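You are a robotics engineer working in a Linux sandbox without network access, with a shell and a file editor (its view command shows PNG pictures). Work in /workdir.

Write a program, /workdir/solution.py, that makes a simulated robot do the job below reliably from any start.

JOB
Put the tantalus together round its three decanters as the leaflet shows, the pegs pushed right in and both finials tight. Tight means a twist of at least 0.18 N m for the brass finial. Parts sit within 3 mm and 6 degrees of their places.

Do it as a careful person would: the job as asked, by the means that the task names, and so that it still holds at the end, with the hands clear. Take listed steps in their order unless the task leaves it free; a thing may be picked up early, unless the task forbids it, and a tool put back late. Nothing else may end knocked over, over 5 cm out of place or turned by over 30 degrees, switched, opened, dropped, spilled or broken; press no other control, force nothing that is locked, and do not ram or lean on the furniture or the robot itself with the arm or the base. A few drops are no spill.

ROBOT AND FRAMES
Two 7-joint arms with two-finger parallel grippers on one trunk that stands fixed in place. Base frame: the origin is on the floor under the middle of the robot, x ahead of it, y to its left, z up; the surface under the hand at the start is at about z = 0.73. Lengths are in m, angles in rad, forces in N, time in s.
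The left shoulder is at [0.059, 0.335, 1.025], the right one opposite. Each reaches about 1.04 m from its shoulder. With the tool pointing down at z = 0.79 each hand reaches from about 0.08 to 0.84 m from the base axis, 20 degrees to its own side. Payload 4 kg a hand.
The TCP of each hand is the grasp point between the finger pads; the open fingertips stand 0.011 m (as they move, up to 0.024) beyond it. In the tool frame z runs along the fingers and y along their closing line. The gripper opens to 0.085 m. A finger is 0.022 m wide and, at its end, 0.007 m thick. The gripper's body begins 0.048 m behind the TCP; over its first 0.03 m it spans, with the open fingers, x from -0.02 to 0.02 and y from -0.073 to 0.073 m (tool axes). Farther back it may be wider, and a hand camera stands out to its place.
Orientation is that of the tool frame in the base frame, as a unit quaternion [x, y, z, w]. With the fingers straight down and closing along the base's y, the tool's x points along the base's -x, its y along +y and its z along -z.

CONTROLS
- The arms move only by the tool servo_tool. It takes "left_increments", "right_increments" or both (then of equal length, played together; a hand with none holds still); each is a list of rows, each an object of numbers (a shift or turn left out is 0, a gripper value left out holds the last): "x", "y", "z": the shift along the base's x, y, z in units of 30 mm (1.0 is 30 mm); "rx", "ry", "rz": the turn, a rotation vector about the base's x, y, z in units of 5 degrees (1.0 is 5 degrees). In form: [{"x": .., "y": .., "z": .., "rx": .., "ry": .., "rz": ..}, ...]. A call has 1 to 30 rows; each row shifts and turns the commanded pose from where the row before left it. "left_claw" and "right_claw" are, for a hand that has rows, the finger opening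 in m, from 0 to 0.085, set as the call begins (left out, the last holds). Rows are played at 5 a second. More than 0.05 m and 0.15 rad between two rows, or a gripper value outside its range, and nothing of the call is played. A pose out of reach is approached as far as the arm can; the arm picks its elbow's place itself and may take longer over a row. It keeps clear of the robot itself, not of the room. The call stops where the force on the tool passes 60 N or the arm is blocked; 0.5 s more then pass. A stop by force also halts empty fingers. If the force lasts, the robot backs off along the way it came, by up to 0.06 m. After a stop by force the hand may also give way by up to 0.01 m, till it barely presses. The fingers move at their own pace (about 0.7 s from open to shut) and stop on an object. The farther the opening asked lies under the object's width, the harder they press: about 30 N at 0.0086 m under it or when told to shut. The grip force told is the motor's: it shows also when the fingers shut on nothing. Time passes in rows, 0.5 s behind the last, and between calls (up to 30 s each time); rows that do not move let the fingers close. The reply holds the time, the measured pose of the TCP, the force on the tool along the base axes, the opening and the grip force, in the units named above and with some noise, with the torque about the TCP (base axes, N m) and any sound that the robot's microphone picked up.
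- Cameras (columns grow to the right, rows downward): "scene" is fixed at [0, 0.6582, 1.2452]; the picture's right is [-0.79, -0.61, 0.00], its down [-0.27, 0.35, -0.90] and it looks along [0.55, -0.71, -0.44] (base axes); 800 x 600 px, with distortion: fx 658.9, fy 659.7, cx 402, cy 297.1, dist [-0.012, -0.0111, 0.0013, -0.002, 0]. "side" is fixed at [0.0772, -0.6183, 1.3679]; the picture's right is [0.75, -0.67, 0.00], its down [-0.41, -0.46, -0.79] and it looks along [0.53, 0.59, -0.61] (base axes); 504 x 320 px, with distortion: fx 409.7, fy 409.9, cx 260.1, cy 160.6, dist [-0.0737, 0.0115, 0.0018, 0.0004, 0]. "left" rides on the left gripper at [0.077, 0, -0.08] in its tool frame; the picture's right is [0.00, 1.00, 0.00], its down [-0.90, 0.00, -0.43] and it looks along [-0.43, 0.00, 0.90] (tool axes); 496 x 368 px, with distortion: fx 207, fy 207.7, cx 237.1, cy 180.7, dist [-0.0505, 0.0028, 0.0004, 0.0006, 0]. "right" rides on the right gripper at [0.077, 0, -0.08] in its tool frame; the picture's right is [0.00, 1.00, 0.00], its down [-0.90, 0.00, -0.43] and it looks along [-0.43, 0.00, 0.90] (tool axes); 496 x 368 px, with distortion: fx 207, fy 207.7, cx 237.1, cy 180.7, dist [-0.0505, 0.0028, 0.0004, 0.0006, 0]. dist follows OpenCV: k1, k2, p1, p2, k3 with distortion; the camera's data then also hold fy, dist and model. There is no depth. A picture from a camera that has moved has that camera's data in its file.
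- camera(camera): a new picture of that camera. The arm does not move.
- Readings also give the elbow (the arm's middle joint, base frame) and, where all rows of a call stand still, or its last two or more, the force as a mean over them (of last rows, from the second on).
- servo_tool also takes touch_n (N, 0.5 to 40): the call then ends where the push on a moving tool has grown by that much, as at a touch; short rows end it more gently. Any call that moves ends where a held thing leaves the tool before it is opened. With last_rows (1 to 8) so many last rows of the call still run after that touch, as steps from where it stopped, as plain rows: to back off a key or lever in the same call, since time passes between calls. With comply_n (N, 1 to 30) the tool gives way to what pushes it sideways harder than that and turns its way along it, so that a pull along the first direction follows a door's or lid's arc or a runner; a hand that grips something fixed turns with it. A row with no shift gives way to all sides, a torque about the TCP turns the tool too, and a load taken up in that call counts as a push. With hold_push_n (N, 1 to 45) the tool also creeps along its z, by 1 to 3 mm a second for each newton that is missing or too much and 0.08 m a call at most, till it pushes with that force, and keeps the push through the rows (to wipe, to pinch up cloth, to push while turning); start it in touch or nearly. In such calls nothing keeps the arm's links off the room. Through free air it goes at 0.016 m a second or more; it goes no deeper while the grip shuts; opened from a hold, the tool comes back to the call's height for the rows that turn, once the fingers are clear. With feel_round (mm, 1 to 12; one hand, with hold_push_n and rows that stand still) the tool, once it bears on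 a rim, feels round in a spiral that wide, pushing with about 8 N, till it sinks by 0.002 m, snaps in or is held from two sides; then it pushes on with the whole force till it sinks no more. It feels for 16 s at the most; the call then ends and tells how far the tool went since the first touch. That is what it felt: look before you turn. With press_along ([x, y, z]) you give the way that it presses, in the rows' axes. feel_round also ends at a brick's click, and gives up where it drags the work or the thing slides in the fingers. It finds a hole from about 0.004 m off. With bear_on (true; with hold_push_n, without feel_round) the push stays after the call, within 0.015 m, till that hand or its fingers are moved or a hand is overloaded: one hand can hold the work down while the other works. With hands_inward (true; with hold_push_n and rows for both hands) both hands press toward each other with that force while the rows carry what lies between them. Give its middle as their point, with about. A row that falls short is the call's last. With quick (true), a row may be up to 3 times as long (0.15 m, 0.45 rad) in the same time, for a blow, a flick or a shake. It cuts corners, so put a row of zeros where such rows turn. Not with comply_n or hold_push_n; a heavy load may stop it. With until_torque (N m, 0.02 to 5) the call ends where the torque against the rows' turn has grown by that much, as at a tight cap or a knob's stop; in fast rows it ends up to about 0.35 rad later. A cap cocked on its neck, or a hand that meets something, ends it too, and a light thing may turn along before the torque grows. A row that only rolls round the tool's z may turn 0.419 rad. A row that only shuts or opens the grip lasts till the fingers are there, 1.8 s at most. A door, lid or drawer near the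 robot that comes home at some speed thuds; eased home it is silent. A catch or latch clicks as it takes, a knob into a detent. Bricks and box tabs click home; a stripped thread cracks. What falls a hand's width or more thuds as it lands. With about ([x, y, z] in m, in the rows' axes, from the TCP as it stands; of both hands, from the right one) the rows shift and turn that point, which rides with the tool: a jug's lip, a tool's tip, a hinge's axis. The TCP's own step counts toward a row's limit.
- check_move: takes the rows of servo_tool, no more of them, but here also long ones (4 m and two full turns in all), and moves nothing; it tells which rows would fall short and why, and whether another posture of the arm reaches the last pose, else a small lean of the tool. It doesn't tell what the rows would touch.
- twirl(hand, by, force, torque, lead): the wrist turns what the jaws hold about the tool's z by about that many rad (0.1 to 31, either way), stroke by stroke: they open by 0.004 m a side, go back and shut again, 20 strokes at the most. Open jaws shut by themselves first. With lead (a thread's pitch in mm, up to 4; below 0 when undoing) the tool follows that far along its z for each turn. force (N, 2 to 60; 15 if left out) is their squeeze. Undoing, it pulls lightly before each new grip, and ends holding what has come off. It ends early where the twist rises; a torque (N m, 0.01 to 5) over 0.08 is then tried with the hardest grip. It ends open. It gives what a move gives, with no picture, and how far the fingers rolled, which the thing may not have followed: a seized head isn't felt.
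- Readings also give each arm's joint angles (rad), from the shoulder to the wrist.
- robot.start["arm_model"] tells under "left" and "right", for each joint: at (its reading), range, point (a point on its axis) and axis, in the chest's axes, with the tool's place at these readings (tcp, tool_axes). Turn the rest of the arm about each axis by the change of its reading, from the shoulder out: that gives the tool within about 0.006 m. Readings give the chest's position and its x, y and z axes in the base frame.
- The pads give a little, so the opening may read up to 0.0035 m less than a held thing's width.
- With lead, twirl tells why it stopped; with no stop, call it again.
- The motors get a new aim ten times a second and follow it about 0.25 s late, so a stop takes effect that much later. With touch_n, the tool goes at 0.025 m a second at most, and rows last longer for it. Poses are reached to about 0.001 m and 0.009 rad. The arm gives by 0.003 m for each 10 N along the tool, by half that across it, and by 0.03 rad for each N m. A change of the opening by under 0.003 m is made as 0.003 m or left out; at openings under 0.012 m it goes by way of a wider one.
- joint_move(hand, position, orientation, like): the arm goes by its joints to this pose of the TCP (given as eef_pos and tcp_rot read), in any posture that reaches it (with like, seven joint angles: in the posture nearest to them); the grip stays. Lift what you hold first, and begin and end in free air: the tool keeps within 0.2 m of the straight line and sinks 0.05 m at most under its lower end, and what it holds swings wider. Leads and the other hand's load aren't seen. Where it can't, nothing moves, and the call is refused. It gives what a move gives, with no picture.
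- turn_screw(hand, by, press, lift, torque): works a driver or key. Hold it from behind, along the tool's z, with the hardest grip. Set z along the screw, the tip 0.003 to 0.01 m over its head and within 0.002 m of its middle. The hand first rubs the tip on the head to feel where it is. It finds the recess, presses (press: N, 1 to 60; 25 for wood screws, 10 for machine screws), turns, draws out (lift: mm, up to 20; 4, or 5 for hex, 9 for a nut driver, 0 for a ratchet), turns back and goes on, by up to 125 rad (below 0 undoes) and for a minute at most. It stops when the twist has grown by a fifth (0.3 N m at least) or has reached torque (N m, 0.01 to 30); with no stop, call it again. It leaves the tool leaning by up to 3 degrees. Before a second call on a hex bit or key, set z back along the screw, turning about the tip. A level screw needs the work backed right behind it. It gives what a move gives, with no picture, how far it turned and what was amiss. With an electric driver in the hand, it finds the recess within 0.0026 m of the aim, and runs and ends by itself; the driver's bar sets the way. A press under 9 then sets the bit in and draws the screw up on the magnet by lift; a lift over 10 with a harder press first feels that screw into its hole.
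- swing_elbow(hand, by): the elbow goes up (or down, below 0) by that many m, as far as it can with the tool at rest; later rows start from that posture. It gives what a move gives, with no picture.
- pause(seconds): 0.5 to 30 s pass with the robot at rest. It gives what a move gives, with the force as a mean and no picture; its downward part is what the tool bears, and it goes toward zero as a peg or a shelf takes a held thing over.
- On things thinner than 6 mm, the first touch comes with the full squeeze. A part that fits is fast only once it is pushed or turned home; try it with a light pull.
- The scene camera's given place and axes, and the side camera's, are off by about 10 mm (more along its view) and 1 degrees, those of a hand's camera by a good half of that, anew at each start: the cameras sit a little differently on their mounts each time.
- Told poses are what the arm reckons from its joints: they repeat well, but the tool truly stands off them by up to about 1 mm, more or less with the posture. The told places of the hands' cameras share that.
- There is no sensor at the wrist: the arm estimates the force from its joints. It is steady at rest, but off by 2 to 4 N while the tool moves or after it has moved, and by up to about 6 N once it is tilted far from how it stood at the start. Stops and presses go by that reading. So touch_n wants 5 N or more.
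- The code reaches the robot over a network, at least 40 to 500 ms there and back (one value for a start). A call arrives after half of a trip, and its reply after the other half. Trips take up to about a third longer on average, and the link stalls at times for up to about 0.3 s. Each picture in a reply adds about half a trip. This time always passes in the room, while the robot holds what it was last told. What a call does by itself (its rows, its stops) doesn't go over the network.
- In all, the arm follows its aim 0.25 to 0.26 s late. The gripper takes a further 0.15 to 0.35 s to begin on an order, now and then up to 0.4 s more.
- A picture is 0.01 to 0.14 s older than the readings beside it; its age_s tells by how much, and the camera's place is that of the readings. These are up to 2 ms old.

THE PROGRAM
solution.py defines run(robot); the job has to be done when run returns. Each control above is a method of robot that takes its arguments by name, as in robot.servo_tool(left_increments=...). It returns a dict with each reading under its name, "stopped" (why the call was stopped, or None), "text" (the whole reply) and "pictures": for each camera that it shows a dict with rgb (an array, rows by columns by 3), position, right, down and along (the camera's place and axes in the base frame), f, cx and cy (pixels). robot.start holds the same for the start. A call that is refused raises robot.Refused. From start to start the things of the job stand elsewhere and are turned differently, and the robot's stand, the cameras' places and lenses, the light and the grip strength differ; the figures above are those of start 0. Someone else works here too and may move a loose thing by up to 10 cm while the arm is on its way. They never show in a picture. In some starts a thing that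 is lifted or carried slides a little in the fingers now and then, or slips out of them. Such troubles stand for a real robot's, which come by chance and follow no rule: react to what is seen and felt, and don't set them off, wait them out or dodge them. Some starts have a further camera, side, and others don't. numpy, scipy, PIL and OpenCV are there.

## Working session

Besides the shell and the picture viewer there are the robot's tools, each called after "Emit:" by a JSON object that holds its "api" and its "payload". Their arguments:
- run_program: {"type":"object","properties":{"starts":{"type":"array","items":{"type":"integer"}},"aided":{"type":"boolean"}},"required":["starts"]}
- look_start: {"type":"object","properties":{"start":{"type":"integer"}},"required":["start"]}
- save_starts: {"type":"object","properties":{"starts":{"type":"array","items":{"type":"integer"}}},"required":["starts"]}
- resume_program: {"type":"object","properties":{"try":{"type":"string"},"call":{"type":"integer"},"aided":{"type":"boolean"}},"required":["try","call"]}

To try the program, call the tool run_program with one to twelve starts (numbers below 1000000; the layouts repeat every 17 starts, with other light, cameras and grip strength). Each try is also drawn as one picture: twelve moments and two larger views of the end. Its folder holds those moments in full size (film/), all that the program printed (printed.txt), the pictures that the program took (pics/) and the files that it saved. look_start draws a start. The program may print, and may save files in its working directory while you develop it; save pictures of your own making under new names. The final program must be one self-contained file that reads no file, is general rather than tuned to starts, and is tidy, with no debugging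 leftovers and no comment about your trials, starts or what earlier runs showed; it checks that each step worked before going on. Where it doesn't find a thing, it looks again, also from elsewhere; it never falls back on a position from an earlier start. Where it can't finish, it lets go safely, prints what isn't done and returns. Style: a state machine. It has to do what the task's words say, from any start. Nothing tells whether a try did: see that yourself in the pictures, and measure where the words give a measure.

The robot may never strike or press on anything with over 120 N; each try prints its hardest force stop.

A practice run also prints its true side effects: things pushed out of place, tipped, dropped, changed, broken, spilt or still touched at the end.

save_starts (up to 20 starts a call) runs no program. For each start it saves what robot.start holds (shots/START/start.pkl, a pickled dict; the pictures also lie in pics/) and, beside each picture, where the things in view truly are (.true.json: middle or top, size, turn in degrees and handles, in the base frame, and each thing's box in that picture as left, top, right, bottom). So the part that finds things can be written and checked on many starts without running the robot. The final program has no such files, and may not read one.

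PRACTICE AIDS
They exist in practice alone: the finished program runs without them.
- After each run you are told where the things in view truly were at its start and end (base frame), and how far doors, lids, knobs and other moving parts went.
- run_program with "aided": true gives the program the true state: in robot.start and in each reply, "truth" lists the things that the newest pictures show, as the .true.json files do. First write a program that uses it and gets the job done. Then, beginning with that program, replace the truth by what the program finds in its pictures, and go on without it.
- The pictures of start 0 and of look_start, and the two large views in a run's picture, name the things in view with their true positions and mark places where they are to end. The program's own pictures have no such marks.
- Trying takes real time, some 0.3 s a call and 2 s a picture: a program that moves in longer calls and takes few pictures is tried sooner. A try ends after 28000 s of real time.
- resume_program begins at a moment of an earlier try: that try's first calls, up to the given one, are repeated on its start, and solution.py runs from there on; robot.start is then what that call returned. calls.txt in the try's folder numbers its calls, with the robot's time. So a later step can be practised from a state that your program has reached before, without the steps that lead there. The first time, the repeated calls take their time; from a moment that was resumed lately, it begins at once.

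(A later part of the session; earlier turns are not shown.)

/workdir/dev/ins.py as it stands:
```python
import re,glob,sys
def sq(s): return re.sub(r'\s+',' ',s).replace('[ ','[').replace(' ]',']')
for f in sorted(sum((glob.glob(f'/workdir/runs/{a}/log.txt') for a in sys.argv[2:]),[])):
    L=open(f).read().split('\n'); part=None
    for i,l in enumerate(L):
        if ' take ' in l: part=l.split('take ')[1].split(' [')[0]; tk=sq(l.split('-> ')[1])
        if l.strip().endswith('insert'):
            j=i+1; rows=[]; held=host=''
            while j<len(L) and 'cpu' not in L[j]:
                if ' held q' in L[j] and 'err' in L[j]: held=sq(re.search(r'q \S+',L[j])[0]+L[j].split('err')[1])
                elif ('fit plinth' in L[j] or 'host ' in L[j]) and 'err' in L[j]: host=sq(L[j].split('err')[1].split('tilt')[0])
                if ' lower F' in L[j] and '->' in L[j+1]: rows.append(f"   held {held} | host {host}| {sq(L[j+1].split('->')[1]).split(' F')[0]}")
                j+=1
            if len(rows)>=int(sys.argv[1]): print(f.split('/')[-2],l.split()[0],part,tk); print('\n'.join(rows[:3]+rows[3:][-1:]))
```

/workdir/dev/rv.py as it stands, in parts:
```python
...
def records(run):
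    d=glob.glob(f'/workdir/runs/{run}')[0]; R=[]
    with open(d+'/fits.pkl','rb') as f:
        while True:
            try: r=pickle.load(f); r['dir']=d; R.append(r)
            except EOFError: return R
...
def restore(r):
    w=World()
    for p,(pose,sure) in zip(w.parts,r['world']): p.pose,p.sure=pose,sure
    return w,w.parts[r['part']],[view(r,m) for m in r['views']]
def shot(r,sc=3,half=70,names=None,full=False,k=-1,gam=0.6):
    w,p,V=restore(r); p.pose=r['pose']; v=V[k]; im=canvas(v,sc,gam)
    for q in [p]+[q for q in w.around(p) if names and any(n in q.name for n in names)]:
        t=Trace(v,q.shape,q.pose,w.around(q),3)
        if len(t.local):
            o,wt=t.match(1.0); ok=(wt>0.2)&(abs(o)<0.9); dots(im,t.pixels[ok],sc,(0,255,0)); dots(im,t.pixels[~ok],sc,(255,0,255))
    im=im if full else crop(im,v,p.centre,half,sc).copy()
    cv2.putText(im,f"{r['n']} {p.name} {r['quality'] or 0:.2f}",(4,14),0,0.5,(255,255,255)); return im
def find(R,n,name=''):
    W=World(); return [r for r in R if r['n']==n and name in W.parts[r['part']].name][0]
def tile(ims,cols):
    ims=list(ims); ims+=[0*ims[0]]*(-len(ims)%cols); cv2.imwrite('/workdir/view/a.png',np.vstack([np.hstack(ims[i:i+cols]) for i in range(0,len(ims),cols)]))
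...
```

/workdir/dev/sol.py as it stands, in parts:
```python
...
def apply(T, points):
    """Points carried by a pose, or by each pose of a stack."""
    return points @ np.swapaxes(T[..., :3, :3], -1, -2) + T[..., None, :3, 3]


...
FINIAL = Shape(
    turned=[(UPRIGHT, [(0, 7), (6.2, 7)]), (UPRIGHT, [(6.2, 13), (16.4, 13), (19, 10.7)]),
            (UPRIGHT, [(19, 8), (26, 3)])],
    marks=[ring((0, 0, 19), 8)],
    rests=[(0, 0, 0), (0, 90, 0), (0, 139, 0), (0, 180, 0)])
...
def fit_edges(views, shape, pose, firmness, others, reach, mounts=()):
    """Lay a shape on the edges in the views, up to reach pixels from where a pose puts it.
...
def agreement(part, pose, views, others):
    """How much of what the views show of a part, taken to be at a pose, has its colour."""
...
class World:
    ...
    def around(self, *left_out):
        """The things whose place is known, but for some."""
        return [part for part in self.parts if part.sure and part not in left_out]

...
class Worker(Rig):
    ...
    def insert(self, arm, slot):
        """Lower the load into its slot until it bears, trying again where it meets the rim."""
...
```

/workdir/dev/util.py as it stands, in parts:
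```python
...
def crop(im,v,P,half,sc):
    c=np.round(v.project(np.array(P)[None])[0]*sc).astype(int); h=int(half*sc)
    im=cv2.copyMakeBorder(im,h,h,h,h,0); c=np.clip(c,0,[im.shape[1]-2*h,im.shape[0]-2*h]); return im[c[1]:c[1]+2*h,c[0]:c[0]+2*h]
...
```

Emit:
{"api": "run_program", "payload": {"starts": [14,15,17,18,20,23,24,25], "aided": true}}

```text
start 14: the program ran to its end; ended at 1904 s after 1016 calls; force stops 0; side effects: none; picture: runs/022_start14/film.png
truly, at the start (base frame, m): tantalus plinth middle [0.568, 0.032, 0.747], turned -90.0 degrees; green decanter middle [0.656, 0.328, 0.797], turned 51.0 degrees; green stopper middle [0.422, 0.109, 0.756], turned 30.0 degrees; red decanter middle [0.474, 0.252, 0.797], turned -118.0 degrees; red stopper middle [0.44, 0.177, 0.756], turned -4.0 degrees; blue decanter middle [0.529, 0.354, 0.797], turned -37.0 degrees; blue stopper middle [0.554, 0.267, 0.756], turned -116.0 degrees; locking bar middle [0.663, 0.102, 0.759], turned 94.0 degrees; end post middle [0.529, -0.163, 0.753], turned 95.0 degrees; brass peg middle [0.385, 0.068, 0.746], turned 90.0 degrees; end post middle [0.617, -0.245, 0.753], turned 100.0 degrees; brass peg middle [0.385, 0.012, 0.746], turned 90.0 degrees; brass finial middle [0.391, -0.08, 0.743], turned 101.0 degrees; brass finial middle [0.433, -0.243, 0.743], turned 109.0 degrees; tantalus leaflet middle [0.848, -0.044, 0.863], turned -93.0 degrees
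truly, at the end (base frame, m): tantalus plinth middle [0.555, 0.033, 0.747], turned -89.0 degrees; green decanter middle [0.555, 0.104, 0.817], turned 51.0 degrees; green stopper middle [0.555, 0.104, 0.893], turned 29.0 degrees; red decanter middle [0.556, 0.034, 0.817], turned -118.0 degrees; red stopper middle [0.556, 0.034, 0.893], turned -5.0 degrees; blue decanter middle [0.556, -0.04, 0.817], turned -39.0 degrees; blue stopper middle [0.556, -0.04, 0.893], turned -98.0 degrees; locking bar middle [0.556, 0.034, 0.952], turned -89.0 degrees; end post middle [0.552, 0.161, 0.842], turned 90.0 degrees; brass peg middle [0.533, 0.161, 0.749], turned 90.0 degrees; end post middle [0.557, -0.095, 0.842], turned 90.0 degrees; brass peg middle [0.537, -0.095, 0.749], turned 90.0 degrees; brass finial middle [0.557, -0.095, 0.95], turned 85.0 degrees; brass finial middle [0.552, 0.161, 0.95], turned 93.0 degrees
The tantalus is together.
time 1904 calls 1016 cpu 55 mem 236

start 15: the program ran to its end; ended at 2152 s after 999 calls; force stops 0; side effects: none; picture: runs/022_start15/film.png
truly, at the start (base frame, m): tantalus plinth middle [0.597, -0.144, 0.747], turned -92.0 degrees; green decanter middle [0.782, 0.097, 0.797], turned -168.0 degrees; green stopper middle [0.613, 0.087, 0.756], turned 59.0 degrees; red decanter middle [0.493, 0.061, 0.797], turned 91.0 degrees; red stopper middle [0.469, 0.158, 0.756], turned 43.0 degrees; blue decanter middle [0.691, 0.121, 0.797], turned 114.0 degrees; blue stopper middle [0.572, 0.15, 0.756], turned 78.0 degrees; locking bar middle [0.713, -0.176, 0.759], turned -91.0 degrees; end post middle [0.578, -0.378, 0.753], turned 81.0 degrees; brass peg middle [0.435, -0.132, 0.746], turned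 90.0 degrees; end post middle [0.676, -0.483, 0.753], turned 114.0 degrees; brass peg middle [0.435, -0.188, 0.746], turned 90.0 degrees; brass finial middle [0.413, -0.249, 0.743], turned 71.0 degrees; brass finial middle [0.485, -0.275, 0.743], turned 16.0 degrees
truly, at the end (base frame, m): tantalus plinth middle [0.593, -0.145, 0.747], turned -99.0 degrees; green decanter middle [0.605, -0.074, 0.817], turned -163.0 degrees; green stopper middle [0.605, -0.074, 0.893], turned 66.0 degrees; red decanter middle [0.592, -0.145, 0.817], turned 97.0 degrees; red stopper middle [0.592, -0.145, 0.893], turned 46.0 degrees; blue decanter middle [0.582, -0.217, 0.817], turned 119.0 degrees; blue stopper middle [0.582, -0.217, 0.893], turned 84.0 degrees; locking bar middle [0.594, -0.146, 0.952], turned -99.0 degrees; end post middle [0.614, -0.019, 0.842], turned 79.0 degrees; brass peg middle [0.594, -0.016, 0.749], turned 80.0 degrees; end post middle [0.573, -0.271, 0.842], turned 80.0 degrees; brass peg middle [0.553, -0.268, 0.749], turned 80.0 degrees; brass finial middle [0.573, -0.271, 0.95], turned 42.0 degrees; brass finial middle [0.614, -0.019, 0.95], turned 2.0 degrees; top end middle [0.553, 0.615, 0.752], turned -90.0 degrees
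The tantalus is together.
time 2152 calls 999 cpu 57 mem 237

start 17: the program ran to its end; ended at 2248 s after 969 calls; force stops 0; side effects: none; picture: runs/022_start17/film.png
truly, at the start (base frame, m): tantalus plinth middle [0.528, -0.004, 0.747], turned -93.0 degrees; green decanter middle [0.776, 0.291, 0.797], turned 141.0 degrees; green stopper middle [0.478, 0.292, 0.756], turned -23.0 degrees; red decanter middle [0.447, 0.221, 0.797], turned 5.0 degrees; red stopper middle [0.435, 0.129, 0.756], turned 125.0 degrees; blue decanter middle [0.587, 0.226, 0.797], turned 90.0 degrees; blue stopper middle [0.38, 0.078, 0.756], turned 15.0 degrees; locking bar middle [0.679, -0.031, 0.759], turned -90.0 degrees; end post middle [0.481, -0.217, 0.753], turned 81.0 degrees; brass peg middle [0.385, 0.018, 0.746], turned 90.0 degrees; end post middle [0.597, -0.295, 0.753], turned 86.0 degrees; brass peg middle [0.385, -0.038, 0.746], turned 90.0 degrees; brass finial middle [0.336, -0.087, 0.743], turned -168.0 degrees; brass finial middle [0.397, -0.115, 0.743], turned -85.0 degrees; tantalus leaflet middle [0.816, 0.007, 0.863], turned -89.0 degrees
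truly, at the end (base frame, m): tantalus plinth middle [0.553, -0.002, 0.747], turned -93.0 degrees; green decanter middle [0.557, 0.069, 0.817], turned 136.0 degrees; green stopper middle [0.557, 0.068, 0.893], turned -28.0 degrees; red decanter middle [0.553, -0.001, 0.817], turned 2.0 degrees; red stopper middle [0.553, -0.001, 0.893], turned 123.0 degrees; blue decanter middle [0.55, -0.074, 0.817], turned 87.0 degrees; blue stopper middle [0.55, -0.074, 0.893], turned 12.0 degrees; locking bar middle [0.554, -0.001, 0.952], turned 87.0 degrees; end post middle [0.56, 0.126, 0.842], turned 86.0 degrees; brass peg middle [0.54, 0.127, 0.749], turned 86.0 degrees; end post middle [0.546, -0.13, 0.842], turned 86.0 degrees; brass peg middle [0.526, -0.128, 0.749], turned 86.0 degrees; brass finial middle [0.56, 0.126, 0.95], turned 172.0 degrees; brass finial middle [0.546, -0.13, 0.95], turned -122.0 degrees; top end middle [0.503, 0.765, 0.752], turned -90.0 degrees
The tantalus is together.
time 2248 calls 969 cpu 60 mem 249

start 18: the program ran to its end; ended at 2003 s after 1064 calls; force stops 0; side effects: none; picture: runs/022_start18/film.png
truly, at the start (base frame, m): tantalus plinth middle [0.691, -0.058, 0.747], turned -99.0 degrees; green decanter middle [0.796, 0.203, 0.797], turned 63.0 degrees; green stopper middle [0.463, -0.196, 0.756], turned -20.0 degrees; red decanter middle [0.578, 0.232, 0.797], turned 134.0 degrees; red stopper middle [0.566, 0.009, 0.756], turned -45.0 degrees; blue decanter middle [0.697, 0.248, 0.797], turned 11.0 degrees; blue stopper middle [0.484, 0.259, 0.756], turned -13.0 degrees; locking bar middle [0.81, -0.019, 0.759], turned 90.0 degrees; end post middle [0.678, -0.249, 0.753], turned 90.0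 degrees; brass peg middle [0.535, -0.032, 0.746], turned 90.0 degrees; end post middle [0.617, -0.358, 0.753], turned 113.0 degrees; brass peg middle [0.535, -0.088, 0.746], turned 90.0 degrees; brass finial middle [0.579, -0.148, 0.743], turned -124.0 degrees; brass finial middle [0.483, -0.31, 0.743], turned -9.0 degrees
truly, at the end (base frame, m): tantalus plinth middle [0.621, -0.081, 0.747], turned -88.0 degrees; green decanter middle [0.618, -0.008, 0.817], turned 64.0 degrees; green stopper middle [0.618, -0.008, 0.893], turned -18.0 degrees; red decanter middle [0.621, -0.08, 0.817], turned 104.0 degrees; red stopper middle [0.621, -0.08, 0.893], turned -43.0 degrees; blue decanter middle [0.622, -0.153, 0.817], turned 14.0 degrees; blue stopper middle [0.622, -0.152, 0.893], turned -11.0 degrees; locking bar middle [0.621, -0.081, 0.952], turned 92.0 degrees; end post middle [0.616, 0.047, 0.843], turned 91.0 degrees; brass peg middle [0.596, 0.046, 0.749], turned 91.0 degrees; end post middle [0.625, -0.209, 0.843], turned 91.0 degrees; brass peg middle [0.605, -0.209, 0.749], turned 91.0 degrees; brass finial middle [0.625, -0.209, 0.95], turned -140.0 degrees; brass finial middle [0.616, 0.047, 0.95], turned 141.0 degrees
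finials: the fingers did not get the finial
The tantalus is together.
time 2003 calls 1064 cpu 65 mem 218

start 20: the program ran to its end; ended at 3256 s after 2031 calls; force stops 0; side effects: none; picture: runs/022_start20/film.png
truly, at the start (base frame, m): tantalus plinth middle [0.525, -0.08, 0.747], turned -92.0 degrees; green decanter middle [0.731, 0.13, 0.797], turned 108.0 degrees; green stopper middle [0.308, 0.171, 0.756], turned -114.0 degrees; red decanter middle [0.459, 0.15, 0.797], turned 112.0 degrees; red stopper middle [0.573, 0.235, 0.756], turned 173.0 degrees; blue decanter middle [0.63, 0.147, 0.797], turned 25.0 degrees; blue stopper middle [0.51, 0.266, 0.756], turned -32.0 degrees; locking bar middle [0.677, -0.08, 0.759], turned -83.0 degrees; end post middle [0.576, -0.278, 0.753], turned 95.0 degrees; brass peg middle [0.385, -0.032, 0.746], turned 90.0 degrees; end post middle [0.499, -0.38, 0.753], turned 94.0 degrees; brass peg middle [0.385, -0.088, 0.746], turned 90.0 degrees; brass finial middle [0.356, -0.249, 0.743], turned 165.0 degrees; brass finial middle [0.426, -0.285, 0.743], turned 67.0 degrees; tantalus leaflet middle [0.844, -0.175, 0.863], turned -92.0 degrees
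truly, at the end (base frame, m): tantalus plinth middle [0.546, -0.082, 0.747], turned -98.0 degrees; green decanter middle [0.557, -0.011, 0.817], turned 145.0 degrees; green stopper middle [0.557, -0.011, 0.893], turned -76.0 degrees; red decanter middle [0.546, -0.082, 0.817], turned 118.0 degrees; red stopper middle [0.546, -0.082, 0.893], turned -180.0 degrees; blue decanter middle [0.536, -0.155, 0.817], turned 32.0 degrees; blue stopper middle [0.536, -0.155, 0.893], turned -76.0 degrees; locking bar middle [0.547, -0.082, 0.952], turned 82.0 degrees; end post middle [0.528, -0.209, 0.842], turned 80.0 degrees; brass peg middle [0.545, 0.047, 0.749], turned 82.0 degrees; end post middle [0.565, 0.044, 0.842], turned 81.0 degrees; brass peg middle [0.508, -0.206, 0.749], turned 80.0 degrees; brass finial middle [0.528, -0.209, 0.95], turned -133.0 degrees; brass finial middle [0.565, 0.044, 0.95], turned 55.0 degrees; top end middle [0.503, 0.715, 0.752], turned -90.0 degrees
posts: the post does not go in
pegs: the other hand does not get behind the plinth
pegs: the other hand does not get behind the plinth
pegs: the other hand does not get behind the plinth
pegs: the other hand does not get behind the plinth
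pegs: the other hand does not get behind the plinth
pegs: the plinth is not where it was
decanters: there is no clear path for the right hand
stoppers: the blue stopper slipped out of the fingers
finials: the finial slipped out of the fingers
finials: the hands don't get at the finial
finials: the finial is not where it was
The tantalus is together.
time 3256 calls 2031 cpu 155 mem 239

start 23: the program ran to its end; ended at 3629 s after 2052 calls; force stops 0; side effects: none; picture: runs/022_start23/film.png
truly, at the start (base frame, m): tantalus plinth middle [0.695, -0.074, 0.747], turned -95.0 degrees; green decanter middle [0.838, 0.151, 0.797], turned 3.0 degrees; green stopper middle [0.567, 0.028, 0.756], turned 137.0 degrees; red decanter middle [0.596, 0.211, 0.797], turned 145.0 degrees; red stopper middle [0.459, 0.238, 0.756], turned 116.0 degrees; blue decanter middle [0.722, 0.17, 0.797], turned 95.0 degrees; blue stopper middle [0.593, 0.135, 0.756], turned -86.0 degrees; locking bar middle [0.825, -0.053, 0.759], turned -103.0 degrees; end post middle [0.732, -0.276, 0.753], turned 90.0 degrees; brass peg middle [0.535, -0.032, 0.746], turned 90.0 degrees; end post middle [0.714, -0.368, 0.753], turned 96.0 degrees; brass peg middle [0.535, -0.088, 0.746], turned 90.0 degrees; brass finial middle [0.538, -0.291, 0.743], turned -63.0 degrees; brass finial middle [0.519, -0.386, 0.743], turned 177.0 degrees
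truly, at the end (base frame, m): tantalus plinth middle [0.628, -0.064, 0.747], turned -91.0 degrees; green decanter middle [0.544, 0.0, 0.779], turned -142.0 degrees; green stopper middle [0.475, -0.015, 0.751], turned 117.0 degrees; red decanter middle [0.542, -0.068, 0.78], turned 45.0 degrees; red stopper middle [0.472, -0.081, 0.751], turned 64.0 degrees; blue decanter middle [0.508, -0.158, 0.76], turned 89.0 degrees; blue stopper middle [0.445, -0.197, 0.747], turned -68.0 degrees; locking bar middle [0.628, -0.064, 0.952], turned -91.0 degrees; end post middle [0.63, 0.064, 0.842], turned 88.0 degrees; brass peg middle [0.61, 0.065, 0.749], turned 88.0 degrees; end post middle [0.625, -0.191, 0.843], turned 88.0 degrees; brass peg middle [0.605, -0.191, 0.749], turned 88.0 degrees; brass finial middle [0.63, 0.064, 0.95], turned -101.0 degrees; brass finial middle [0.625, -0.191, 0.95], turned 179.0 degrees
survey: not found: peg, peg
move_plinth: the green stopper is not where it was
finials: the finial is not in its place
finials: the finial slipped out of the fingers
finials: the finial is not where it was
finials: the finial is not where it was
finials: stopped in row 5 (left hand): the arm was blocked; the commanded pose is now the measured one
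recover: the finial slipped out of the fingers
survey: the plinth is not found
survey: the plinth is not found
survey: the plinth is not found
survey: the plinth is not found
survey: the plinth is not found
survey: the plinth is not found
survey: the plinth is not found
survey: the plinth is not found
survey: the plinth is not found
survey: the plinth is not found
Not done: 1 of the finials
time 3629 calls 2052 cpu 151 mem 210

start 24: the program ran to its end; ended at 2219 s after 991 calls; force stops 0; side effects: none; picture: runs/022_start24/film.png
truly, at the start (base frame, m): tantalus plinth middle [0.555, -0.056, 0.747], turned -94.0 degrees; green decanter middle [0.751, 0.206, 0.797], turned 124.0 degrees; green stopper middle [0.368, 0.274, 0.756], turned 73.0 degrees; red decanter middle [0.505, 0.199, 0.797], turned 118.0 degrees; red stopper middle [0.363, 0.183, 0.756], turned 148.0 degrees; blue decanter middle [0.625, 0.183, 0.797], turned 88.0 degrees; blue stopper middle [0.439, 0.28, 0.756], turned -56.0 degrees; locking bar middle [0.701, -0.029, 0.759], turned -101.0 degrees; end post middle [0.592, -0.262, 0.753], turned 88.0 degrees; brass peg middle [0.435, -0.032, 0.746], turned 90.0 degrees; end post middle [0.566, -0.371, 0.753], turned 65.0 degrees; brass peg middle [0.435, -0.088, 0.746], turned 90.0 degrees; brass finial middle [0.418, -0.154, 0.743], turned 12.0 degrees; brass finial middle [0.431, -0.325, 0.743], turned 161.0 degrees; tantalus leaflet middle [0.897, -0.063, 0.863], turned -89.0 degrees
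truly, at the end (base frame, m): tantalus plinth middle [0.583, -0.052, 0.747], turned -101.0 degrees; green decanter middle [0.597, 0.02, 0.817], turned -141.0 degrees; green stopper middle [0.597, 0.02, 0.893], turned 83.0 degrees; red decanter middle [0.583, -0.052, 0.817], turned 123.0 degrees; red stopper middle [0.583, -0.052, 0.893], turned 138.0 degrees; blue decanter middle [0.57, -0.123, 0.817], turned 93.0 degrees; blue stopper middle [0.57, -0.123, 0.893], turned -21.0 degrees; locking bar middle [0.584, -0.052, 0.952], turned -101.0 degrees; end post middle [0.608, 0.073, 0.842], turned 78.0 degrees; brass peg middle [0.588, 0.077, 0.749], turned 78.0 degrees; end post middle [0.559, -0.177, 0.842], turned 78.0 degrees; brass peg middle [0.539, -0.174, 0.749], turned 78.0 degrees; brass finial middle [0.608, 0.073, 0.95], turned -3.0 degrees; brass finial middle [0.559, -0.177, 0.95], turned 137.0 degrees; top end middle [0.553, 0.715, 0.752], turned -90.0 degrees
The tantalus is together.
time 2219 calls 991 cpu 60 mem 237

start 25: the program ran to its end; ended at 2343 s after 1116 calls; force stops 0; side effects: none; picture: runs/022_start25/film.png
truly, at the start (base frame, m): tantalus plinth middle [0.633, -0.053, 0.747], turned -98.0 degrees; green decanter middle [0.848, 0.17, 0.797], turned 15.0 degrees; green stopper middle [0.426, -0.015, 0.751], turned -157.0 degrees; red decanter middle [0.548, 0.199, 0.797], turned 9.0 degrees; red stopper middle [0.527, 0.075, 0.756], turned -139.0 degrees; blue decanter middle [0.661, 0.205, 0.797], turned -168.0 degrees; blue stopper middle [0.402, 0.128, 0.756], turned -55.0 degrees; locking bar middle [0.745, -0.07, 0.759], turned -87.0 degrees; end post middle [0.665, -0.261, 0.753],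 turned 85.0 degrees; brass peg middle [0.485, -0.032, 0.746], turned 91.0 degrees; end post middle [0.599, -0.389, 0.753], turned 99.0 degrees; brass peg middle [0.485, -0.088, 0.746], turned 90.0 degrees; brass finial middle [0.466, -0.177, 0.743], turned 79.0 degrees; brass finial middle [0.49, -0.319, 0.743], turned -171.0 degrees
truly, at the end (base frame, m): tantalus plinth middle [0.605, -0.081, 0.747], turned -86.0 degrees; green decanter middle [0.6, -0.008, 0.817], turned 18.0 degrees; green stopper middle [0.6, -0.008, 0.893], turned -123.0 degrees; red decanter middle [0.604, -0.081, 0.817], turned -1.0 degrees; red stopper middle [0.604, -0.081, 0.893], turned -130.0 degrees; blue decanter middle [0.611, -0.152, 0.817], turned -162.0 degrees; blue stopper middle [0.611, -0.152, 0.893], turned -95.0 degrees; locking bar middle [0.606, -0.081, 0.952], turned -86.0 degrees; end post middle [0.596, 0.047, 0.842], turned 93.0 degrees; brass peg middle [0.576, 0.046, 0.749], turned 94.0 degrees; end post middle [0.614, -0.208, 0.842], turned 93.0 degrees; brass peg middle [0.594, -0.21, 0.749], turned 93.0 degrees; brass finial middle [0.596, 0.047, 0.95], turned 64.0 degrees; brass finial middle [0.614, -0.208, 0.95], turned -104.0 degrees; top end middle [0.603, 0.715, 0.752], turned -90.0 degrees
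decanters: the blue decanter slipped out of the fingers
finials: the finial slipped out of the fingers
The tantalus is together.
time 2343 calls 1116 cpu 76 mem 234
```

```bash
cd /workdir/runs; cat ../dev/ctx.sh; grep -n "SETBACK" 022_start23/log.txt | head -12 | cut -c1-120; awk '/FINIALS cpu/{f=1} f' 022_start23/log.txt | grep -v " go [lr] " | sed 's/  */ /g' | cut -c1-170 | head -130
```

```text
#!/bin/bash
# ctx.sh run pattern before after [maxmatches]
grep -v "^      [a-z]" /workdir/runs/$1/log.txt | grep -m ${5:-1} -B $3 -A $4 -- "$2" | sed 's/  */ /g; s/\[ /[/g; s/ \]/]/g' | cut -c1-${W:-165}
57: 118    192   SETBACK not found: peg, peg
214: 394    620   SETBACK the green stopper is not where it was
744:1172   2214   SETBACK the finial is not in its place
780:1230   2306   SETBACK the finial slipped out of the fingers
810:1268   2375   SETBACK the finial is not where it was
893:1384   2570   SETBACK the finial is not where it was
929:1443   2670   SETBACK stopped in row 5 (left hand): the arm was blocked; the commanded pose is now the measured one
933:1447   2680   SETBACK the finial slipped out of the fingers
960:1505   2767   SETBACK the plinth is not found
987:1564   2858   SETBACK the plinth is not found
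1016:1625   2955   SETBACK the plinth is not found
1044:1685   3048   SETBACK the plinth is not found
1030 1631 FINIALS cpu 71
1031 1631 take finial right [ 536. -295. 756. 0. 15. 270.] -> [621. 149. 756. 0. 15. 195.] stop
1034 1637 fit finial q 0.95 x1 d [1.6 0.5 0. 0. 0. 0. ] err [-0.4 1. 0. ] tilt 0/0
1040 1646 fit finial q 0.79 x2 d [-0. 0.1 0. 0. 0. 0. ] err [-0.4 1. 0. ] tilt 0/0
1046 1655 -> w 26.0 F [-0.3 1.3 -2.5]
1048 1663 put_down 
1049 1663 fit finial held q 1.00 x1 d [0. 0. 0. 0. 0. 0.] err [-0.9 0.2 -0.9] tilt 0/0
1053 1668 lower F [ 0.8 1.7 -2.3]
1056 1674 -> [ 0.2 0.5 -0.7 0. -0.3 -0. ] F [0.7 0.7 0.1]
1059 1678 fit finial q 0.92 x1 d [-1. -0.6 0. 0. 0. 0. ] err [-1.7 -0.1 0. ] tilt 0/0
1059 1678 FINIALS cpu 73
1062 1684 take finial left [624. 150. 757. 0. 0. 30.] -> [629. 42. 964. 0. 0. 90.] 
1063 1686 SWING left [-1.18, 0.46, -1.24, 1.57, 0.44, 1.42, 1.66] -> [-0.92, 0.29, -0.73, 1.58, 0.2, 1.34, 1.91] elbow [0.126, 0.427, 1.429] None
1066 1690 fit finial q 0.87 x1 d [1.6 0.9 0. 0. 0. 0. ] err [-0.2 0.8 0. ] tilt 0/0
1072 1698 fit finial q 0.63 x2 d [-0. 0. 0. 0. 0. 0.] err [-0.2 0.9 0. ] tilt 0/0
1078 1707 -> w 25.6 F [ 2.5 -1. -0.1]
1079 1709 SWING left [-0.01, 1.04, -0.68, 1.24, 0.66, 1.09, 1.9] -> [0.24, 0.94, -0.14, 1.25, 0.13, 0.97, 2.23] elbow [0.39, 0.256, 1.275] None
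1081 1713 insert 
1081 1713 line_up 
1082 1713 fit finial held q 1.00 x1 d [-0.1 0.2 0.2 0.1 0. -0. ] err [-0.6 0.8 -0.3] tilt 0/0
1082 1713 host post ok x1 d [ 2.1 0.5 0. -0. 0. -0.1] err [-0.8 -0.4 0.5] tilt 0/0 yaw 90.2/90.0
1087 1718 fit finial held q 1.00 x1 d [ 0. 0.1 0.3 0.1 -0. -0. ] err [-0.4 1. 0.7] tilt 0/0
1087 1718 host post ok x2 d [ 2.1 0.6 0. -0. 0. -0.2] err [-0.9 -0.2 0.5] tilt 0/0 yaw 90.1/90.0
1093 1727 lower F [ 2.6 -0.4 2.8]
1096 1732 -> [ 0.5 -0.3 0.3 -0. -0.1 0.1] F [ 1.6 -0.9 3.2]
1097 1732 fit finial held q 1.00 x1 d [-0.1 -0. 0.1 0.1 -0. 0. ] err [-0.8 1. 0.1] tilt 0/0
1098 1752 twirl 4.0 3.997 3 z [0.6291, 0.0416, 0.9686] M [0.25, 0.35, 0.04] F [2.8, -0.3, 2.5] w 0.0388
1099 1755 FINIALS cpu 74
1099 1755 tighten 
1102 1757 measure 
1102 1757 host post ok x1 d [ 2.4 -0. -0. 0. 0. -0.4] err [-0.7 0.1 0.4] tilt 0/0 yaw 89.9/89.0
1102 1757 fit finial q 0.74 x1 d [-0. 0.3 0.1 0. 0. -0. ] err [-0.7 0.4 0.6] tilt 0/0
1102 1757 -> out 6.1
1112 1830 twirl 12.0 12.008 6 z [0.6297, 0.041, 0.9674] M [0.23, 0.2, 0.1] F [1.8, -0.6, 3.0] w 0.0384
1113 1890 twirl 12.0 12.008 6 z [0.63, 0.0401, 0.9656] M [0.06, 0.41, -0.02] F [2.5, 0.5, 2.4] w 0.0384
1114 1945 STOPPED the twist at the wrist rose to the torque asked for
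1114 1945 twirl 12.0 9.809 6 z [0.6297, 0.041, 0.9636] M [0.21, 0.4, -0.19] F [2.8, -0.2, 0.9] w 0.0384
1117 1949 measure 
1117 1949 host post ok x1 d [ 3.4 0. -0. -0. 0.1 -0. ] err [0.6 0.1 0.4] tilt 0/0 yaw 90.2/89.0
1117 1949 fit finial q 0.69 x1 d [-0.9 -0.4 1.1 -0. -0.1 0. ] err [-0. -0.3 1.3] tilt 0/0
1117 1949 -> out 1.8
1117 1949 FINIALS cpu 75
1120 1954 take finial right [ 518. -386. 757. 0. 0. 270.] -> [ 628. -216. 964. 0. 0. 270.] 
1123 1957 fit finial q 0.75 x1 d [ 0.7 1.5 0. 0. 0. -0. ] err [-0.3 1.1 0. ] tilt 0/0
1129 1965 fit finial q 0.70 x2 d [-0.1 -0.5 0. 0. 0. 0. ] err [-0.4 0.5 0. ] tilt 0/0
1135 1975 -> w 26.0 F [-0.6 0.4 -1.6]
1137 1979 insert 
1137 1979 line_up 
1138 1979 fit finial held q 1.00 x1 d [ 0.3 0.2 -0. -0. -0. 0. ] err [0.3 0.4 0.2] tilt 0/0
1138 1979 host post ok x1 d [ 1.9 1.1 -0. -0. 0. -0.1] err [0.1 1.2 0.4] tilt 0/0 yaw 90.1/90.0
1140 1980 fit finial held q 1.00 x1 d [ 0.1 0. 0.1 -0. -0. 0. ] err [-0.2 0.1 0. ] tilt 0/0
1140 1980 host post ok x2 d [ 1.7 1.1 -0. -0. 0. -0.1] err [-0.1 1.2 0.4] tilt 0/0 yaw 90.2/90.0
1142 1984 lower F [ 0.3 1.1 -1.2]
1145 1989 -> [ 0.5 -0.3 -0. -0.1 -0. -0. ] F [-0.4 0.8 -0.4]
1146 1989 fit finial held q 1.00 x1 d [0. 0. 0. 0. 0. 0.] err [-0.7 -0.2 -0. ] tilt 0/0
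1147 1999 twirl 4.0 3.997 2 z [0.6299, -0.214, 0.9697] M [0.03, 0.06, 0.18] F [0.2, 0.8, -2.5] w 0.0392
1148 2003 FINIALS cpu 76
1148 2003 tighten 
1151 2015 JOINT_MOVE [-0.005, 0.159, -0.002, 1.478, 0.0, 1.504, 1.745]
1157 2026 measure 
1157 2026 host post ok x1 d [ 0.3 0.1 0. -0. 0. -0.3] err [-2.6 -0.7 0.5] tilt 0/0 yaw 90.0/90.0
1157 2026 fit finial q 0.39 x1 d [ 0.8 0.9 0.8 -0.1 0.1 -0. ] err [-1.8 0.2 1.2] tilt 0/0
1157 2026 -> out 6.7
1167 2098 twirl 12.0 12.008 5 z [0.6304, -0.2139, 0.9686] M [0.12, 0.18, 0.13] F [1.9, -0.2, -1.7] w 0.0388
1168 2156 twirl 12.0 12.008 5 z [0.6303, -0.2134, 0.9664] M [0.02, -0.25, 0.07] F [-0.9, 1.9, -0.7] w 0.0388
1169 2210 STOPPED the twist at the wrist rose to the torque asked for
1169 2210 twirl 12.0 9.163 6 z [0.6308, -0.2137, 0.9637] M [0.05, 0.26, 0.2] F [2.2, 0.5, -0.8] w 0.0396
1172 2214 measure 
1172 2214 host post ok x1 d [ 0.2 0.6 0. -0. -0. -0.6] err [-2.7 -0.3 -0.5] tilt 0/0 yaw 89.7/89.0
1172 2214 fit finial q 0.07 x1 d [ 1.4 0.3 -0.8 -0.1 -0.1 0. ] err [-1.3 0.1 0. ] tilt 0/0
1172 2214 -> out inf
1172 2214 SETBACK the finial is not in its place
1172 2214 RECOVER cpu 76
1176 2223 SEEK cpu 76
1176 2223 look_round 
1177 2224 SWING left [-0.76, 0.25, -0.51, 1.59, 0.12, 1.33, 1.98] -> [-0.76, 0.25, -0.51, 1.59, 0.12, 1.33, 1.98] elbow [0.129, 0.404, 1.433] None
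1181 2231 SWING left [0.78, 1.06, -0.62, 0.84, 0.98, 1.25, 1.79] -> [0.86, 1.02, -0.35, 0.84, 0.74, 1.17, 1.87] elbow [0.297, 0.063, 1.249] None
1192 2251 -> 4 views
1192 2251 look_round 
1196 2259 SWING right [-0.03, 0.76, -0.6, 0.88, 0.4, 1.6, 2.21] -> [0.18, 0.7, -0.04, 0.9, 0.03, 1.55, 2.41] elbow [0.327, -0.286, 1.347] None
1201 2268 SWING right [0.49, 0.74, 0.71, 0.92, -0.45, 1.61, -0.99] -> [0.31, 0.7, 0.26, 0.91, -0.16, 1.56, -1.16] elbow [0.32, -0.254, 1.347] None
1207 2275 -> 4 views
1207 2275 SEEK cpu 79
1207 2275 MAKE_ROOM cpu 79
1207 2275 POSTS cpu 79
1207 2275 PEGS cpu 79
1207 2275 DECANTERS cpu 79
1207 2275 STOPPERS cpu 79
1207 2275 BAR cpu 79
1207 2275 FINIALS cpu 79
1208 2275 take finial right [ 630. -214. 966. -0. 4. 317.] -> [ 511. -291. 754. 0. -45. 315.] stop
1211 2281 fit finial q 0.61 x1 d [ 0.1 0.8 -0. -1.4 1.4 -1.7] err [-0.6 0.6 -0.7] tilt 139/0
1216 2286 fit finial q 0.67 x1 d [ 0.6 -0.3 -0. 2.8 -2.7 3.4] err [ 0. 0.4 -0.7] tilt 139/0
1218 2288 fit finial q 0.70 x1 d [ 0.1 -0.2 0. 2.9 -2.1 3.2] err [ 0.1 0.2 -0.7] tilt 139/0
1224 2298 fit finial q 0.51 x2 d [-0.4 0.3 -0. 0.4 -0.3 0.4] err [-0.2 0.5 -0.7] tilt 139/0
1230 2306 STOPPED stopped in row 5 (right hand): the held thing left the tool; the commanded pose is now the measured one
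1230 2306 SETBACK the finial slipped out of the fingers
1230 2306 RECOVER cpu 81
1233 2313 SWING right [-0.11, 0.73, -0.54, 1.04, 0.24, 1.4, 2.14] -> [-0.06, 0.71, -0.42, 1.05, 0.16, 1.39, 2.18] elbow [0.331, -0.352, 1.346] None
1235 2316 SEEK cpu 81
1235 2316 look_round 
1249 2340 -> 4 views
1249 2340 look_round 
1253 2349 SWING right [-0.03, 0.74, -0.57, 0.9, 0.38, 1.59, 2.21] -> [0.02, 0.72, -0.42, 0.9, 0.27, 1.57, 2.26] elbow [0.334, -0.329, 1.344] None
1263 2363 -> 4 views
1263 2363 SEEK cpu 85
1263 2363 MAKE_ROOM cpu 85
1263 2363 POSTS cpu 85
1263 2363 PEGS cpu 85
1263 2363 DECANTERS cpu 85
1263 2363 STOPPERS cpu 85
1263 2363 BAR cpu 85
1263 2363 FINIALS cpu 85
1264 2363 take finial right [ 619. -227. 954. 0. -94. 38.] -> [ 520. -289. 752. 0. 45. 90.] stop
1268 2375 fit finial q 0.61 x1 d [11.6 8.3 -0. 1.7 1.2 -1.8] err [9.4 8.2 4.2] tilt 139/0
1268 2375 SETBACK the finial is not where it was
1268 2375 RECOVER cpu 86
1273 2388 SEEK cpu 86
1273 2388 look_round 
1287 2413 -> 4 views
1287 2413 SURVEY cpu 88
1288 2417 SWING right [-0.52, 0.67, -0.6, 1.66, -0.04, 0.7, 1.14] -> [-0.31, 0.6, -0.25, 1.68, -0.38, 0.74, 1.43] elbow [0.285, -0.407, 1.372] None
1294 2425 SWING left [0.2, 0.52, -0.52, 1.33, 0.25, 1.37, 2.58] -> [0.31, 0.48, -0.33, 1.33, 0.15, 1.35, 2.66] elbow [0.247, 0.277, 1.398] None
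1310 2444 SWING left [0.74, 0.63, 0.64, 1.15, -0.36, 1.47, -1.23] -> [0.68, 0.61, 0.52, 1.14, -0.29, 1.46, -1.28] elbow [0.254, 0.181, 1.367] None
1316 2455 SWING right [0.12, 0.54, -0.67, 1.34, 0.34, 1.37, 2.51] -> [0.2, 0.51, -0.52, 1.34, 0.25, 1.35, 2.58] elbow [0.259, -0.296, 1.394] None
1331 2472 look_round 
1340 2496 SWING right [1.15, 0.65, 0.81, 1.92, -0.62, 0.4, -1.58] -> [0.84, 0.55, 0.33, 1.91, 0.21, 0.34, -2.34] elbow [0.212, -0.169, 1.382] None
1346 2504 -> 4 views
1346 2504 look_round 
1358 2523 SWING left [1.18, 0.8, 0.55, 1.45, -0.1, 0.66, -0.78] -> [0.94, 0.76, 0.11, 1.44, 0.4, 0.7, -1.15] elbow [0.235, 0.099, 1.33] None
```

```bash
cd /workdir/dev; cat > /tmp/v.py <<'EOF'
import sys; sys.path.insert(0,'/workdir/dev')
from rv import *
R=records('022_start23'); ims=[]; c=[]
for n in (1117,1157,1172):
    r=find(R,n,'finial'); ims.append(shot(r,6,33)); w,p,V=restore(r); v=V[-1]
    print(n,agreement(p,r['pose'],V,w.around(p)),fit_edges(V,p.shape,r['pose'],r['extra'][0],w.around(p),3)[1])
    m=cv2.resize(v.colours[...,[6,1,0]],None,fx=6,fy=6,interpolation=cv2.INTER_NEAREST); c.append(crop(m,v,apply(r['pose'],FINIAL.middle)[0],33,6).copy())
tile(ims+c,3)
EOF
python3 /tmp/v.py
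```

```text
1117 0.503360658922258 0.868421052631579
1157 0.1840776481149013 0.8157894736842105
1172 0.0048095177825591695 0.8421052631578947
```

View /workdir/view/a.png

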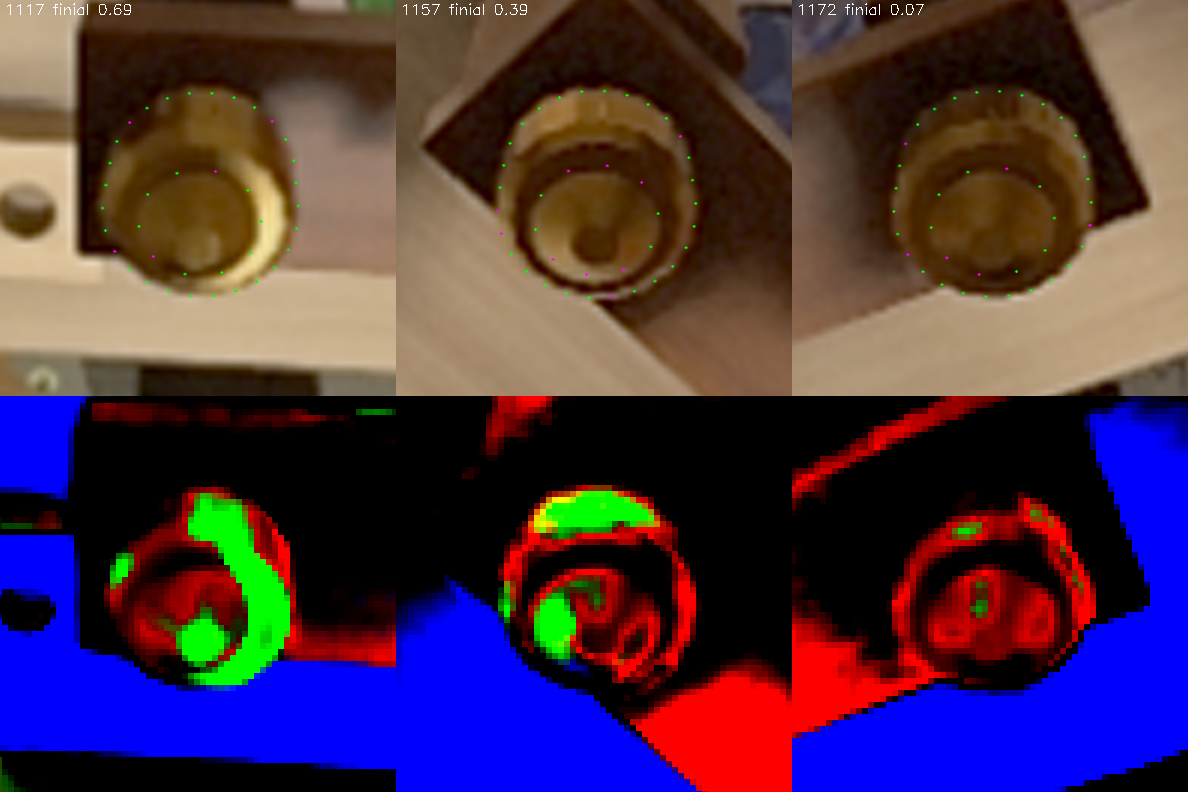

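```bash
cd /workdir/dev; grep -n "SETBACK" ../runs/022_start20/log.txt | cut -c1-100; python3 ins.py 2 '022*' | cut -c1-170; W=200 bash ctx.sh 022_start20 "does not get behind" 16 14
```

```text
215: 410    485   SETBACK the post does not go in
357: 663    832   SETBACK the other hand does not get behind the plinth
383: 702    883   SETBACK the other hand does not get behind the plinth
409: 742    938   SETBACK the other hand does not get behind the plinth
436: 779    987   SETBACK the other hand does not get behind the plinth
476: 850   1088   SETBACK the other hand does not get behind the plinth
552: 967   1271   SETBACK the plinth is not where it was
755:1282   1762   SETBACK there is no clear path for the right hand
872:1450   2008   SETBACK the blue stopper slipped out of the fingers
1102:1787   2693   SETBACK the finial slipped out of the fingers
1131:1822   2754   SETBACK the hands don't get at the finial
1172:1891   2864   SETBACK the finial is not where it was
022_start20 116 post right [520. 48. 847. -0. 65. 178.] 
   held q 1.00 [-30.6 0.8 -0.4] tilt 0/0 yaw 87.8/88.0 | host  [-0.2 -0.8 -0.1] |  [-0.2 -0.5 26.9 0.1 -0.4 0.1]
   held q 1.00 [-31.1 0.5 -0.2] tilt 0/0 yaw 87.8/88.0 | host  [-0.6 -0.9 -0.1] |  [-0.2 -0.2 27.5 -0.1 0.1 -0.1]
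   held q 1.00 [-30.9 0.5 -0.4] tilt 0/0 yaw 87.8/88.0 | host  [-0.4 -0.8 -0.1] |  [-0.2 0.6 27. 0. -0.4 0.1]
   held q 1.00 [-31.1 0.6 7.8] tilt 0/7 yaw 87.7/88.0 | host  [-0.4 -0.7 -0.1] |  [0.5 0.4 36. -0.3 0.4 -0.1]
022_start25 883 finial left [597. 48. 964. 0. 0. 94.] 
   held q 1.00 [0.4 0.8 -0.5] tilt 0/0 | host  [-0. -0.3 0.4] |  [0.2 -0.3 4.4 -0. -0.1 0.]
   held q 1.00 [-0.1 0.6 -0.2] tilt 0/0 | host  [-0.1 -0.4 0.4] |  [-0.2 0. -0.3 0. -0.1 -0.]
 634 799 lower F [-1.9 -0.4 -2.2]
 637 804 -> [0.4 -0.2 0.1 0.1 -0. 0.1] F [-1.7 0. -1.9]
 640 808 fit red decanter q 1.42 x1 d [0.6 0.1 0. 0. 0. 0.] err [0. -1. -0.] tilt 0/0
 640 808 PEGS cpu 61
 641 808 take peg right [336. -33. 761. 0. -20. 360.] -> [482. 56. 763. -15. -20. 353.] 
 643 812 go r [317 -32 813 0 -20 360] n3 4s twist 237/250 bend 0.40 q [0.824, 0.552, -0.367, 2.197, 1.127, 0.559, 0.995]
 644 812 fit peg q 0.91 x1 d [0.2 0.7 -0. -0. 0. 0.4] err [-0.3 -0.2 1.1] tilt 90/90
 650 820 fit peg q 0.82 x2 d [-0.2 0.2 -0.1 -0. 0. 0.1] err [-0.5 -0. 1.] tilt 90/90
 656 829 -> w 15.2 F [-0.2 -0.6 -2.5]
 658 832 go r [421 66 763 -15 -19 353] n3 3s twist 261/273 bend 0.97 q [0.859, 0.986, -0.374, 1.426, 0.829, 1.098, 1.407]
 659 832 fit plinth q 0.97 x1 d [0.7 -0.8 0. 0. 0. -0.] err [0.2 -0.7 -0.1] tilt 0/0 yaw -99.8/-100.0
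 659 832 back_up 
 660 832 short: left hand would fall short row 28, 29 (row 28: the arm would meet the other arm; short by 0.019 m and 0.087 rad; no clear posture reaches the last pose from here; it does with the tool
 661 832 short: left hand would fall short row 28, 29 (row 28: the arm would meet the other arm; short by 0.025 m and 0.052 rad; no clear posture reaches the last pose from here; it does with the tool
 662 832 short: left hand would fall short row 28, 29 (row 28: the arm would meet the other arm; short by 0.017 m and 0.087 rad; no clear posture reaches the last pose from here; it does with the tool
 663 832 short: left hand would fall short row 28, 29 (row 28: the arm would meet the other arm; short by 0.024 m and 0.052 rad; no clear posture reaches the last pose from here; it does with the tool
 663 832 SETBACK the other hand does not get behind the plinth
 663 832 RECOVER cpu 62
 664 835 put_anywhere 
 666 842 go r [428 -350 785 0 -17 210] n4 7s twist 204/199 bend 0.85 q [0.11, 0.707, 0.089, 1.857, 0.101, 0.841, 0.412]
 666 842 put_down 
 667 842 fit peg held q 1.00 x1 d [-0.4 0.3 -1.3 0.2 -0.3 -0.3] err [0.2 0.5 1.9] tilt 93/84
 671 847 lower F [-1.6 -0.6 -2.2]
 674 852 -> [-0.2 -0.3 0. 0.1 0.1 -0.] F [-2.8 -0.8 1.]
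 677 855 fit peg q 0.89 x1 d [-1.6 -1.1 0. -0. -0. 0.5] err [-1.8 -0.3 -0.] tilt 94/86
 679 859 go r [430 -469 1050 0 0 280] n2 3s twist 299/300 bend 1.33 q [-0.485, 0.23, -0.15, 1.587, 0.031, 1.337, 2.079]
 679 859 SEEK cpu 63
 679 859 MAKE_ROOM cpu 63
 679 859 POSTS cpu 64
 679 859 PEGS cpu 64
 680 859 take peg right [336. -89. 761. 0. -20. 360.] -> [482. 55. 763. -15. -20. 353.] 
```

```bash
cd /workdir/dev; W=170 bash ctx.sh 022_start20 "take post" 0 20;  sed -n 205,260p ../runs/022_start20/log.txt | grep -v " go \|SWING" | sed 's/  */ /g' | cut -c1-150 | head -30
```

```text
 106 160 take post right [580. -278. 762. 0. -25. 185.] -> [520. 48. 847. -0. 65. 178.] 
 108 164 go r [603 -276 812 0 -25 184] n2 4s twist 185/179 bend 1.65 q [0.173, 1.138, 0.243, 0.798, -0.199, 1.66, 0.084]
 109 164 fit post q 0.81 x1 d [0.1 0.4 0. 0. 0. -0.1] err [-0.6 -0.2 0.] tilt 90/90
 111 168 fit post q 0.83 x2 d [0.6 0.1 0. 0. 0. -0.1] err [0. -0.1 0.] tilt 90/90
 114 173 -> w 25.9 F [-2.7 -2.6 -1.]
 116 179 go r [519 47 885 0 65 178] n3 6s twist 198/24 bend 1.02 q [1.616, 0.953, 0.728, 1.953, -1.52, -0.492, 0.319]
 116 179 insert 
 116 179 line_up 
 117 179 fit post held q 1.00 x1 d [0. 0. 0. 0. 0. 0.] err [-30.8 1.3 -0.3] tilt 0/0 yaw 87.8/88.0
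 117 179 fit plinth q 0.99 x1 d [-0. -0.2 0. 0. 0. -0.1] err [-0.2 -0.8 -0.1] tilt 0/0 yaw -92.1/-92.0
 122 184 fit post held q 1.00 x1 d [0. 0. 0. 0. 0. 0.] err [-30.9 1.1 0.3] tilt 1/1 yaw 87.8/88.0
 122 184 fit plinth q 0.99 x2 d [-0.1 -0.1 0. 0. 0. -0.] err [-0.2 -0.9 -0.1] tilt 0/0 yaw -92.1/-92.0
 127 189 fit post held q 1.00 x1 d [0. 0. 0. 0. 0. 0.] err [-30.6 0.8 -0.4] tilt 0/0 yaw 87.8/88.0
 127 189 fit plinth q 0.98 x3 d [-0. 0.1 0. 0. 0. -0.] err [-0.2 -0.8 -0.1] tilt 0/0 yaw -92.2/-92.0
 134 198 lower F [-0.2 -1.5 -2.1]
 136 201 -> [-0.2 -0.5 26.9 0.1 -0.4 0.1] F [-1.1 -1.5 0.1]
 137 201 fit post held q 1.00 x1 d [0. 0. 0. 0. 0. 0.] err [-30.6 0.6 -0.5] tilt 0/0 yaw 87.8/88.0
 138 202 line_up 
 139 202 fit post held q 1.00 x1 d [0. 0. 0. 0. 0. 0.] err [-31.1 0.5 -0.2] tilt 0/0 yaw 87.8/88.0
 139 202 fit plinth q 1.00 x1 d [-0.4 -0.1 0. 0. 0. 0.1] err [-0.6 -0.9 -0.1] tilt 0/0 yaw -92.0/-92.0
 147 212 lower F [-0.3 -3.9 -3.2]
 386 459 fit plinth q 0.97 x1 d [ 0.1 -0.2 0. 0. 0. -0.1] err [-0.5 -0.9 -0.1] tilt 0/0 yaw -92.1/-92.0
 391 464 fit post held q 1.00 x1 d [0. 0. 0. 0. 0. 0.] err [-31.4 1.4 7.8] tilt 0/7 yaw 88.1/88.0
 391 464 fit plinth q 0.97 x2 d [-0. 0.2 0. 0. 0. -0. ] err [-0.5 -0.7 -0.1] tilt 0/0 yaw -92.1/-92.0
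 395 468 fit post held q 1.00 x1 d [0. 0. 0. 0. 0. 0.] err [-31.1 1.5 7.2] tilt 0/6 yaw 87.6/88.0
 395 468 fit plinth q 0.98 x3 d [ 0. 0. 0. 0. 0. -0.] err [-0.5 -0.6 -0.1] tilt 0/0 yaw -92.1/-92.0
 399 472 fit post held q 1.00 x1 d [0. 0. 0. 0. 0. 0.] err [-31.1 0.6 7.8] tilt 0/7 yaw 87.7/88.0
 399 472 fit plinth q 0.98 x4 d [ 0. -0. 0. 0. 0. 0.] err [-0.4 -0.7 -0.1] tilt 0/0 yaw -92.1/-92.0
 406 481 lower F [ 0.5 -0.3 3.1]
 408 483 -> [ 0.5 0.4 36. -0.3 0.4 -0.1] F [ 0.8 -2. 0. ]
 409 483 fit post held q 1.00 x1 d [0. 0. 0. 0. 0. 0.] err [-31.3 0.8 7.4] tilt 1/7 yaw 87.7/88.0
 410 485 RECOVER cpu 46
 412 490 put_anywhere 
 415 498 put_down 
 416 498 fit post held q 1.00 x1 d [0. 0. 0. 0. 0. 0.] err [ 4.4 2.8 31.2] tilt 90/90
 420 503 lower F [-0.8 1.1 9.5]
 422 505 -> [-1.1 -1.1 31.1 -0.3 0.4 -0.4] F [-1.5 -0.1 0.8]
 425 509 fit post q 0.85 x1 d [-5.1 -3.4 0. 0. 0. 0.2] err [ 0.7 -0.5 0. ] tilt 90/90
 428 515 SURVEY cpu 46
 467 560 -> 
 plinth True [524. -83.2 746.9] err [-1. -1.2 -0.1] tilt 0/0 yaw -92.1/-92.0
 leaflet True [ 845. -176.2 863. ] err [ 1. -1.2 0. ] tilt 36/0
 rack True [362.7 154.3 742.8] 
 peg rest True [387.7 -60.4 738.9] 
 bar True [ 550.2 -525.2 757.7] err [-0.8 -1.2 0. ] tilt 0/0 yaw 30.1/-150.0
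 post True [ 498.4 -380.5 753. ] err [-0.6 -0.5 0. ] tilt 90/90
 post True [ 527.8 -650. 753. ] err [-0.2 -1. 0. ] tilt 90/90
 green decanter True [730.8 129.8 797. ] err [-0.2 -0.2 -0. ] tilt 0/0
 red decanter True [459. 149.1 797. ] err [ 0. -0.9 -0. ] tilt 0/0
 blue decanter True [629.1 146.4 797. ] err [-0.9 -0.6 -0. ] tilt 0/0
 green stopper True [307.3 170. 756. ] err [-0.7 -1. 0. ] tilt 0/0
```

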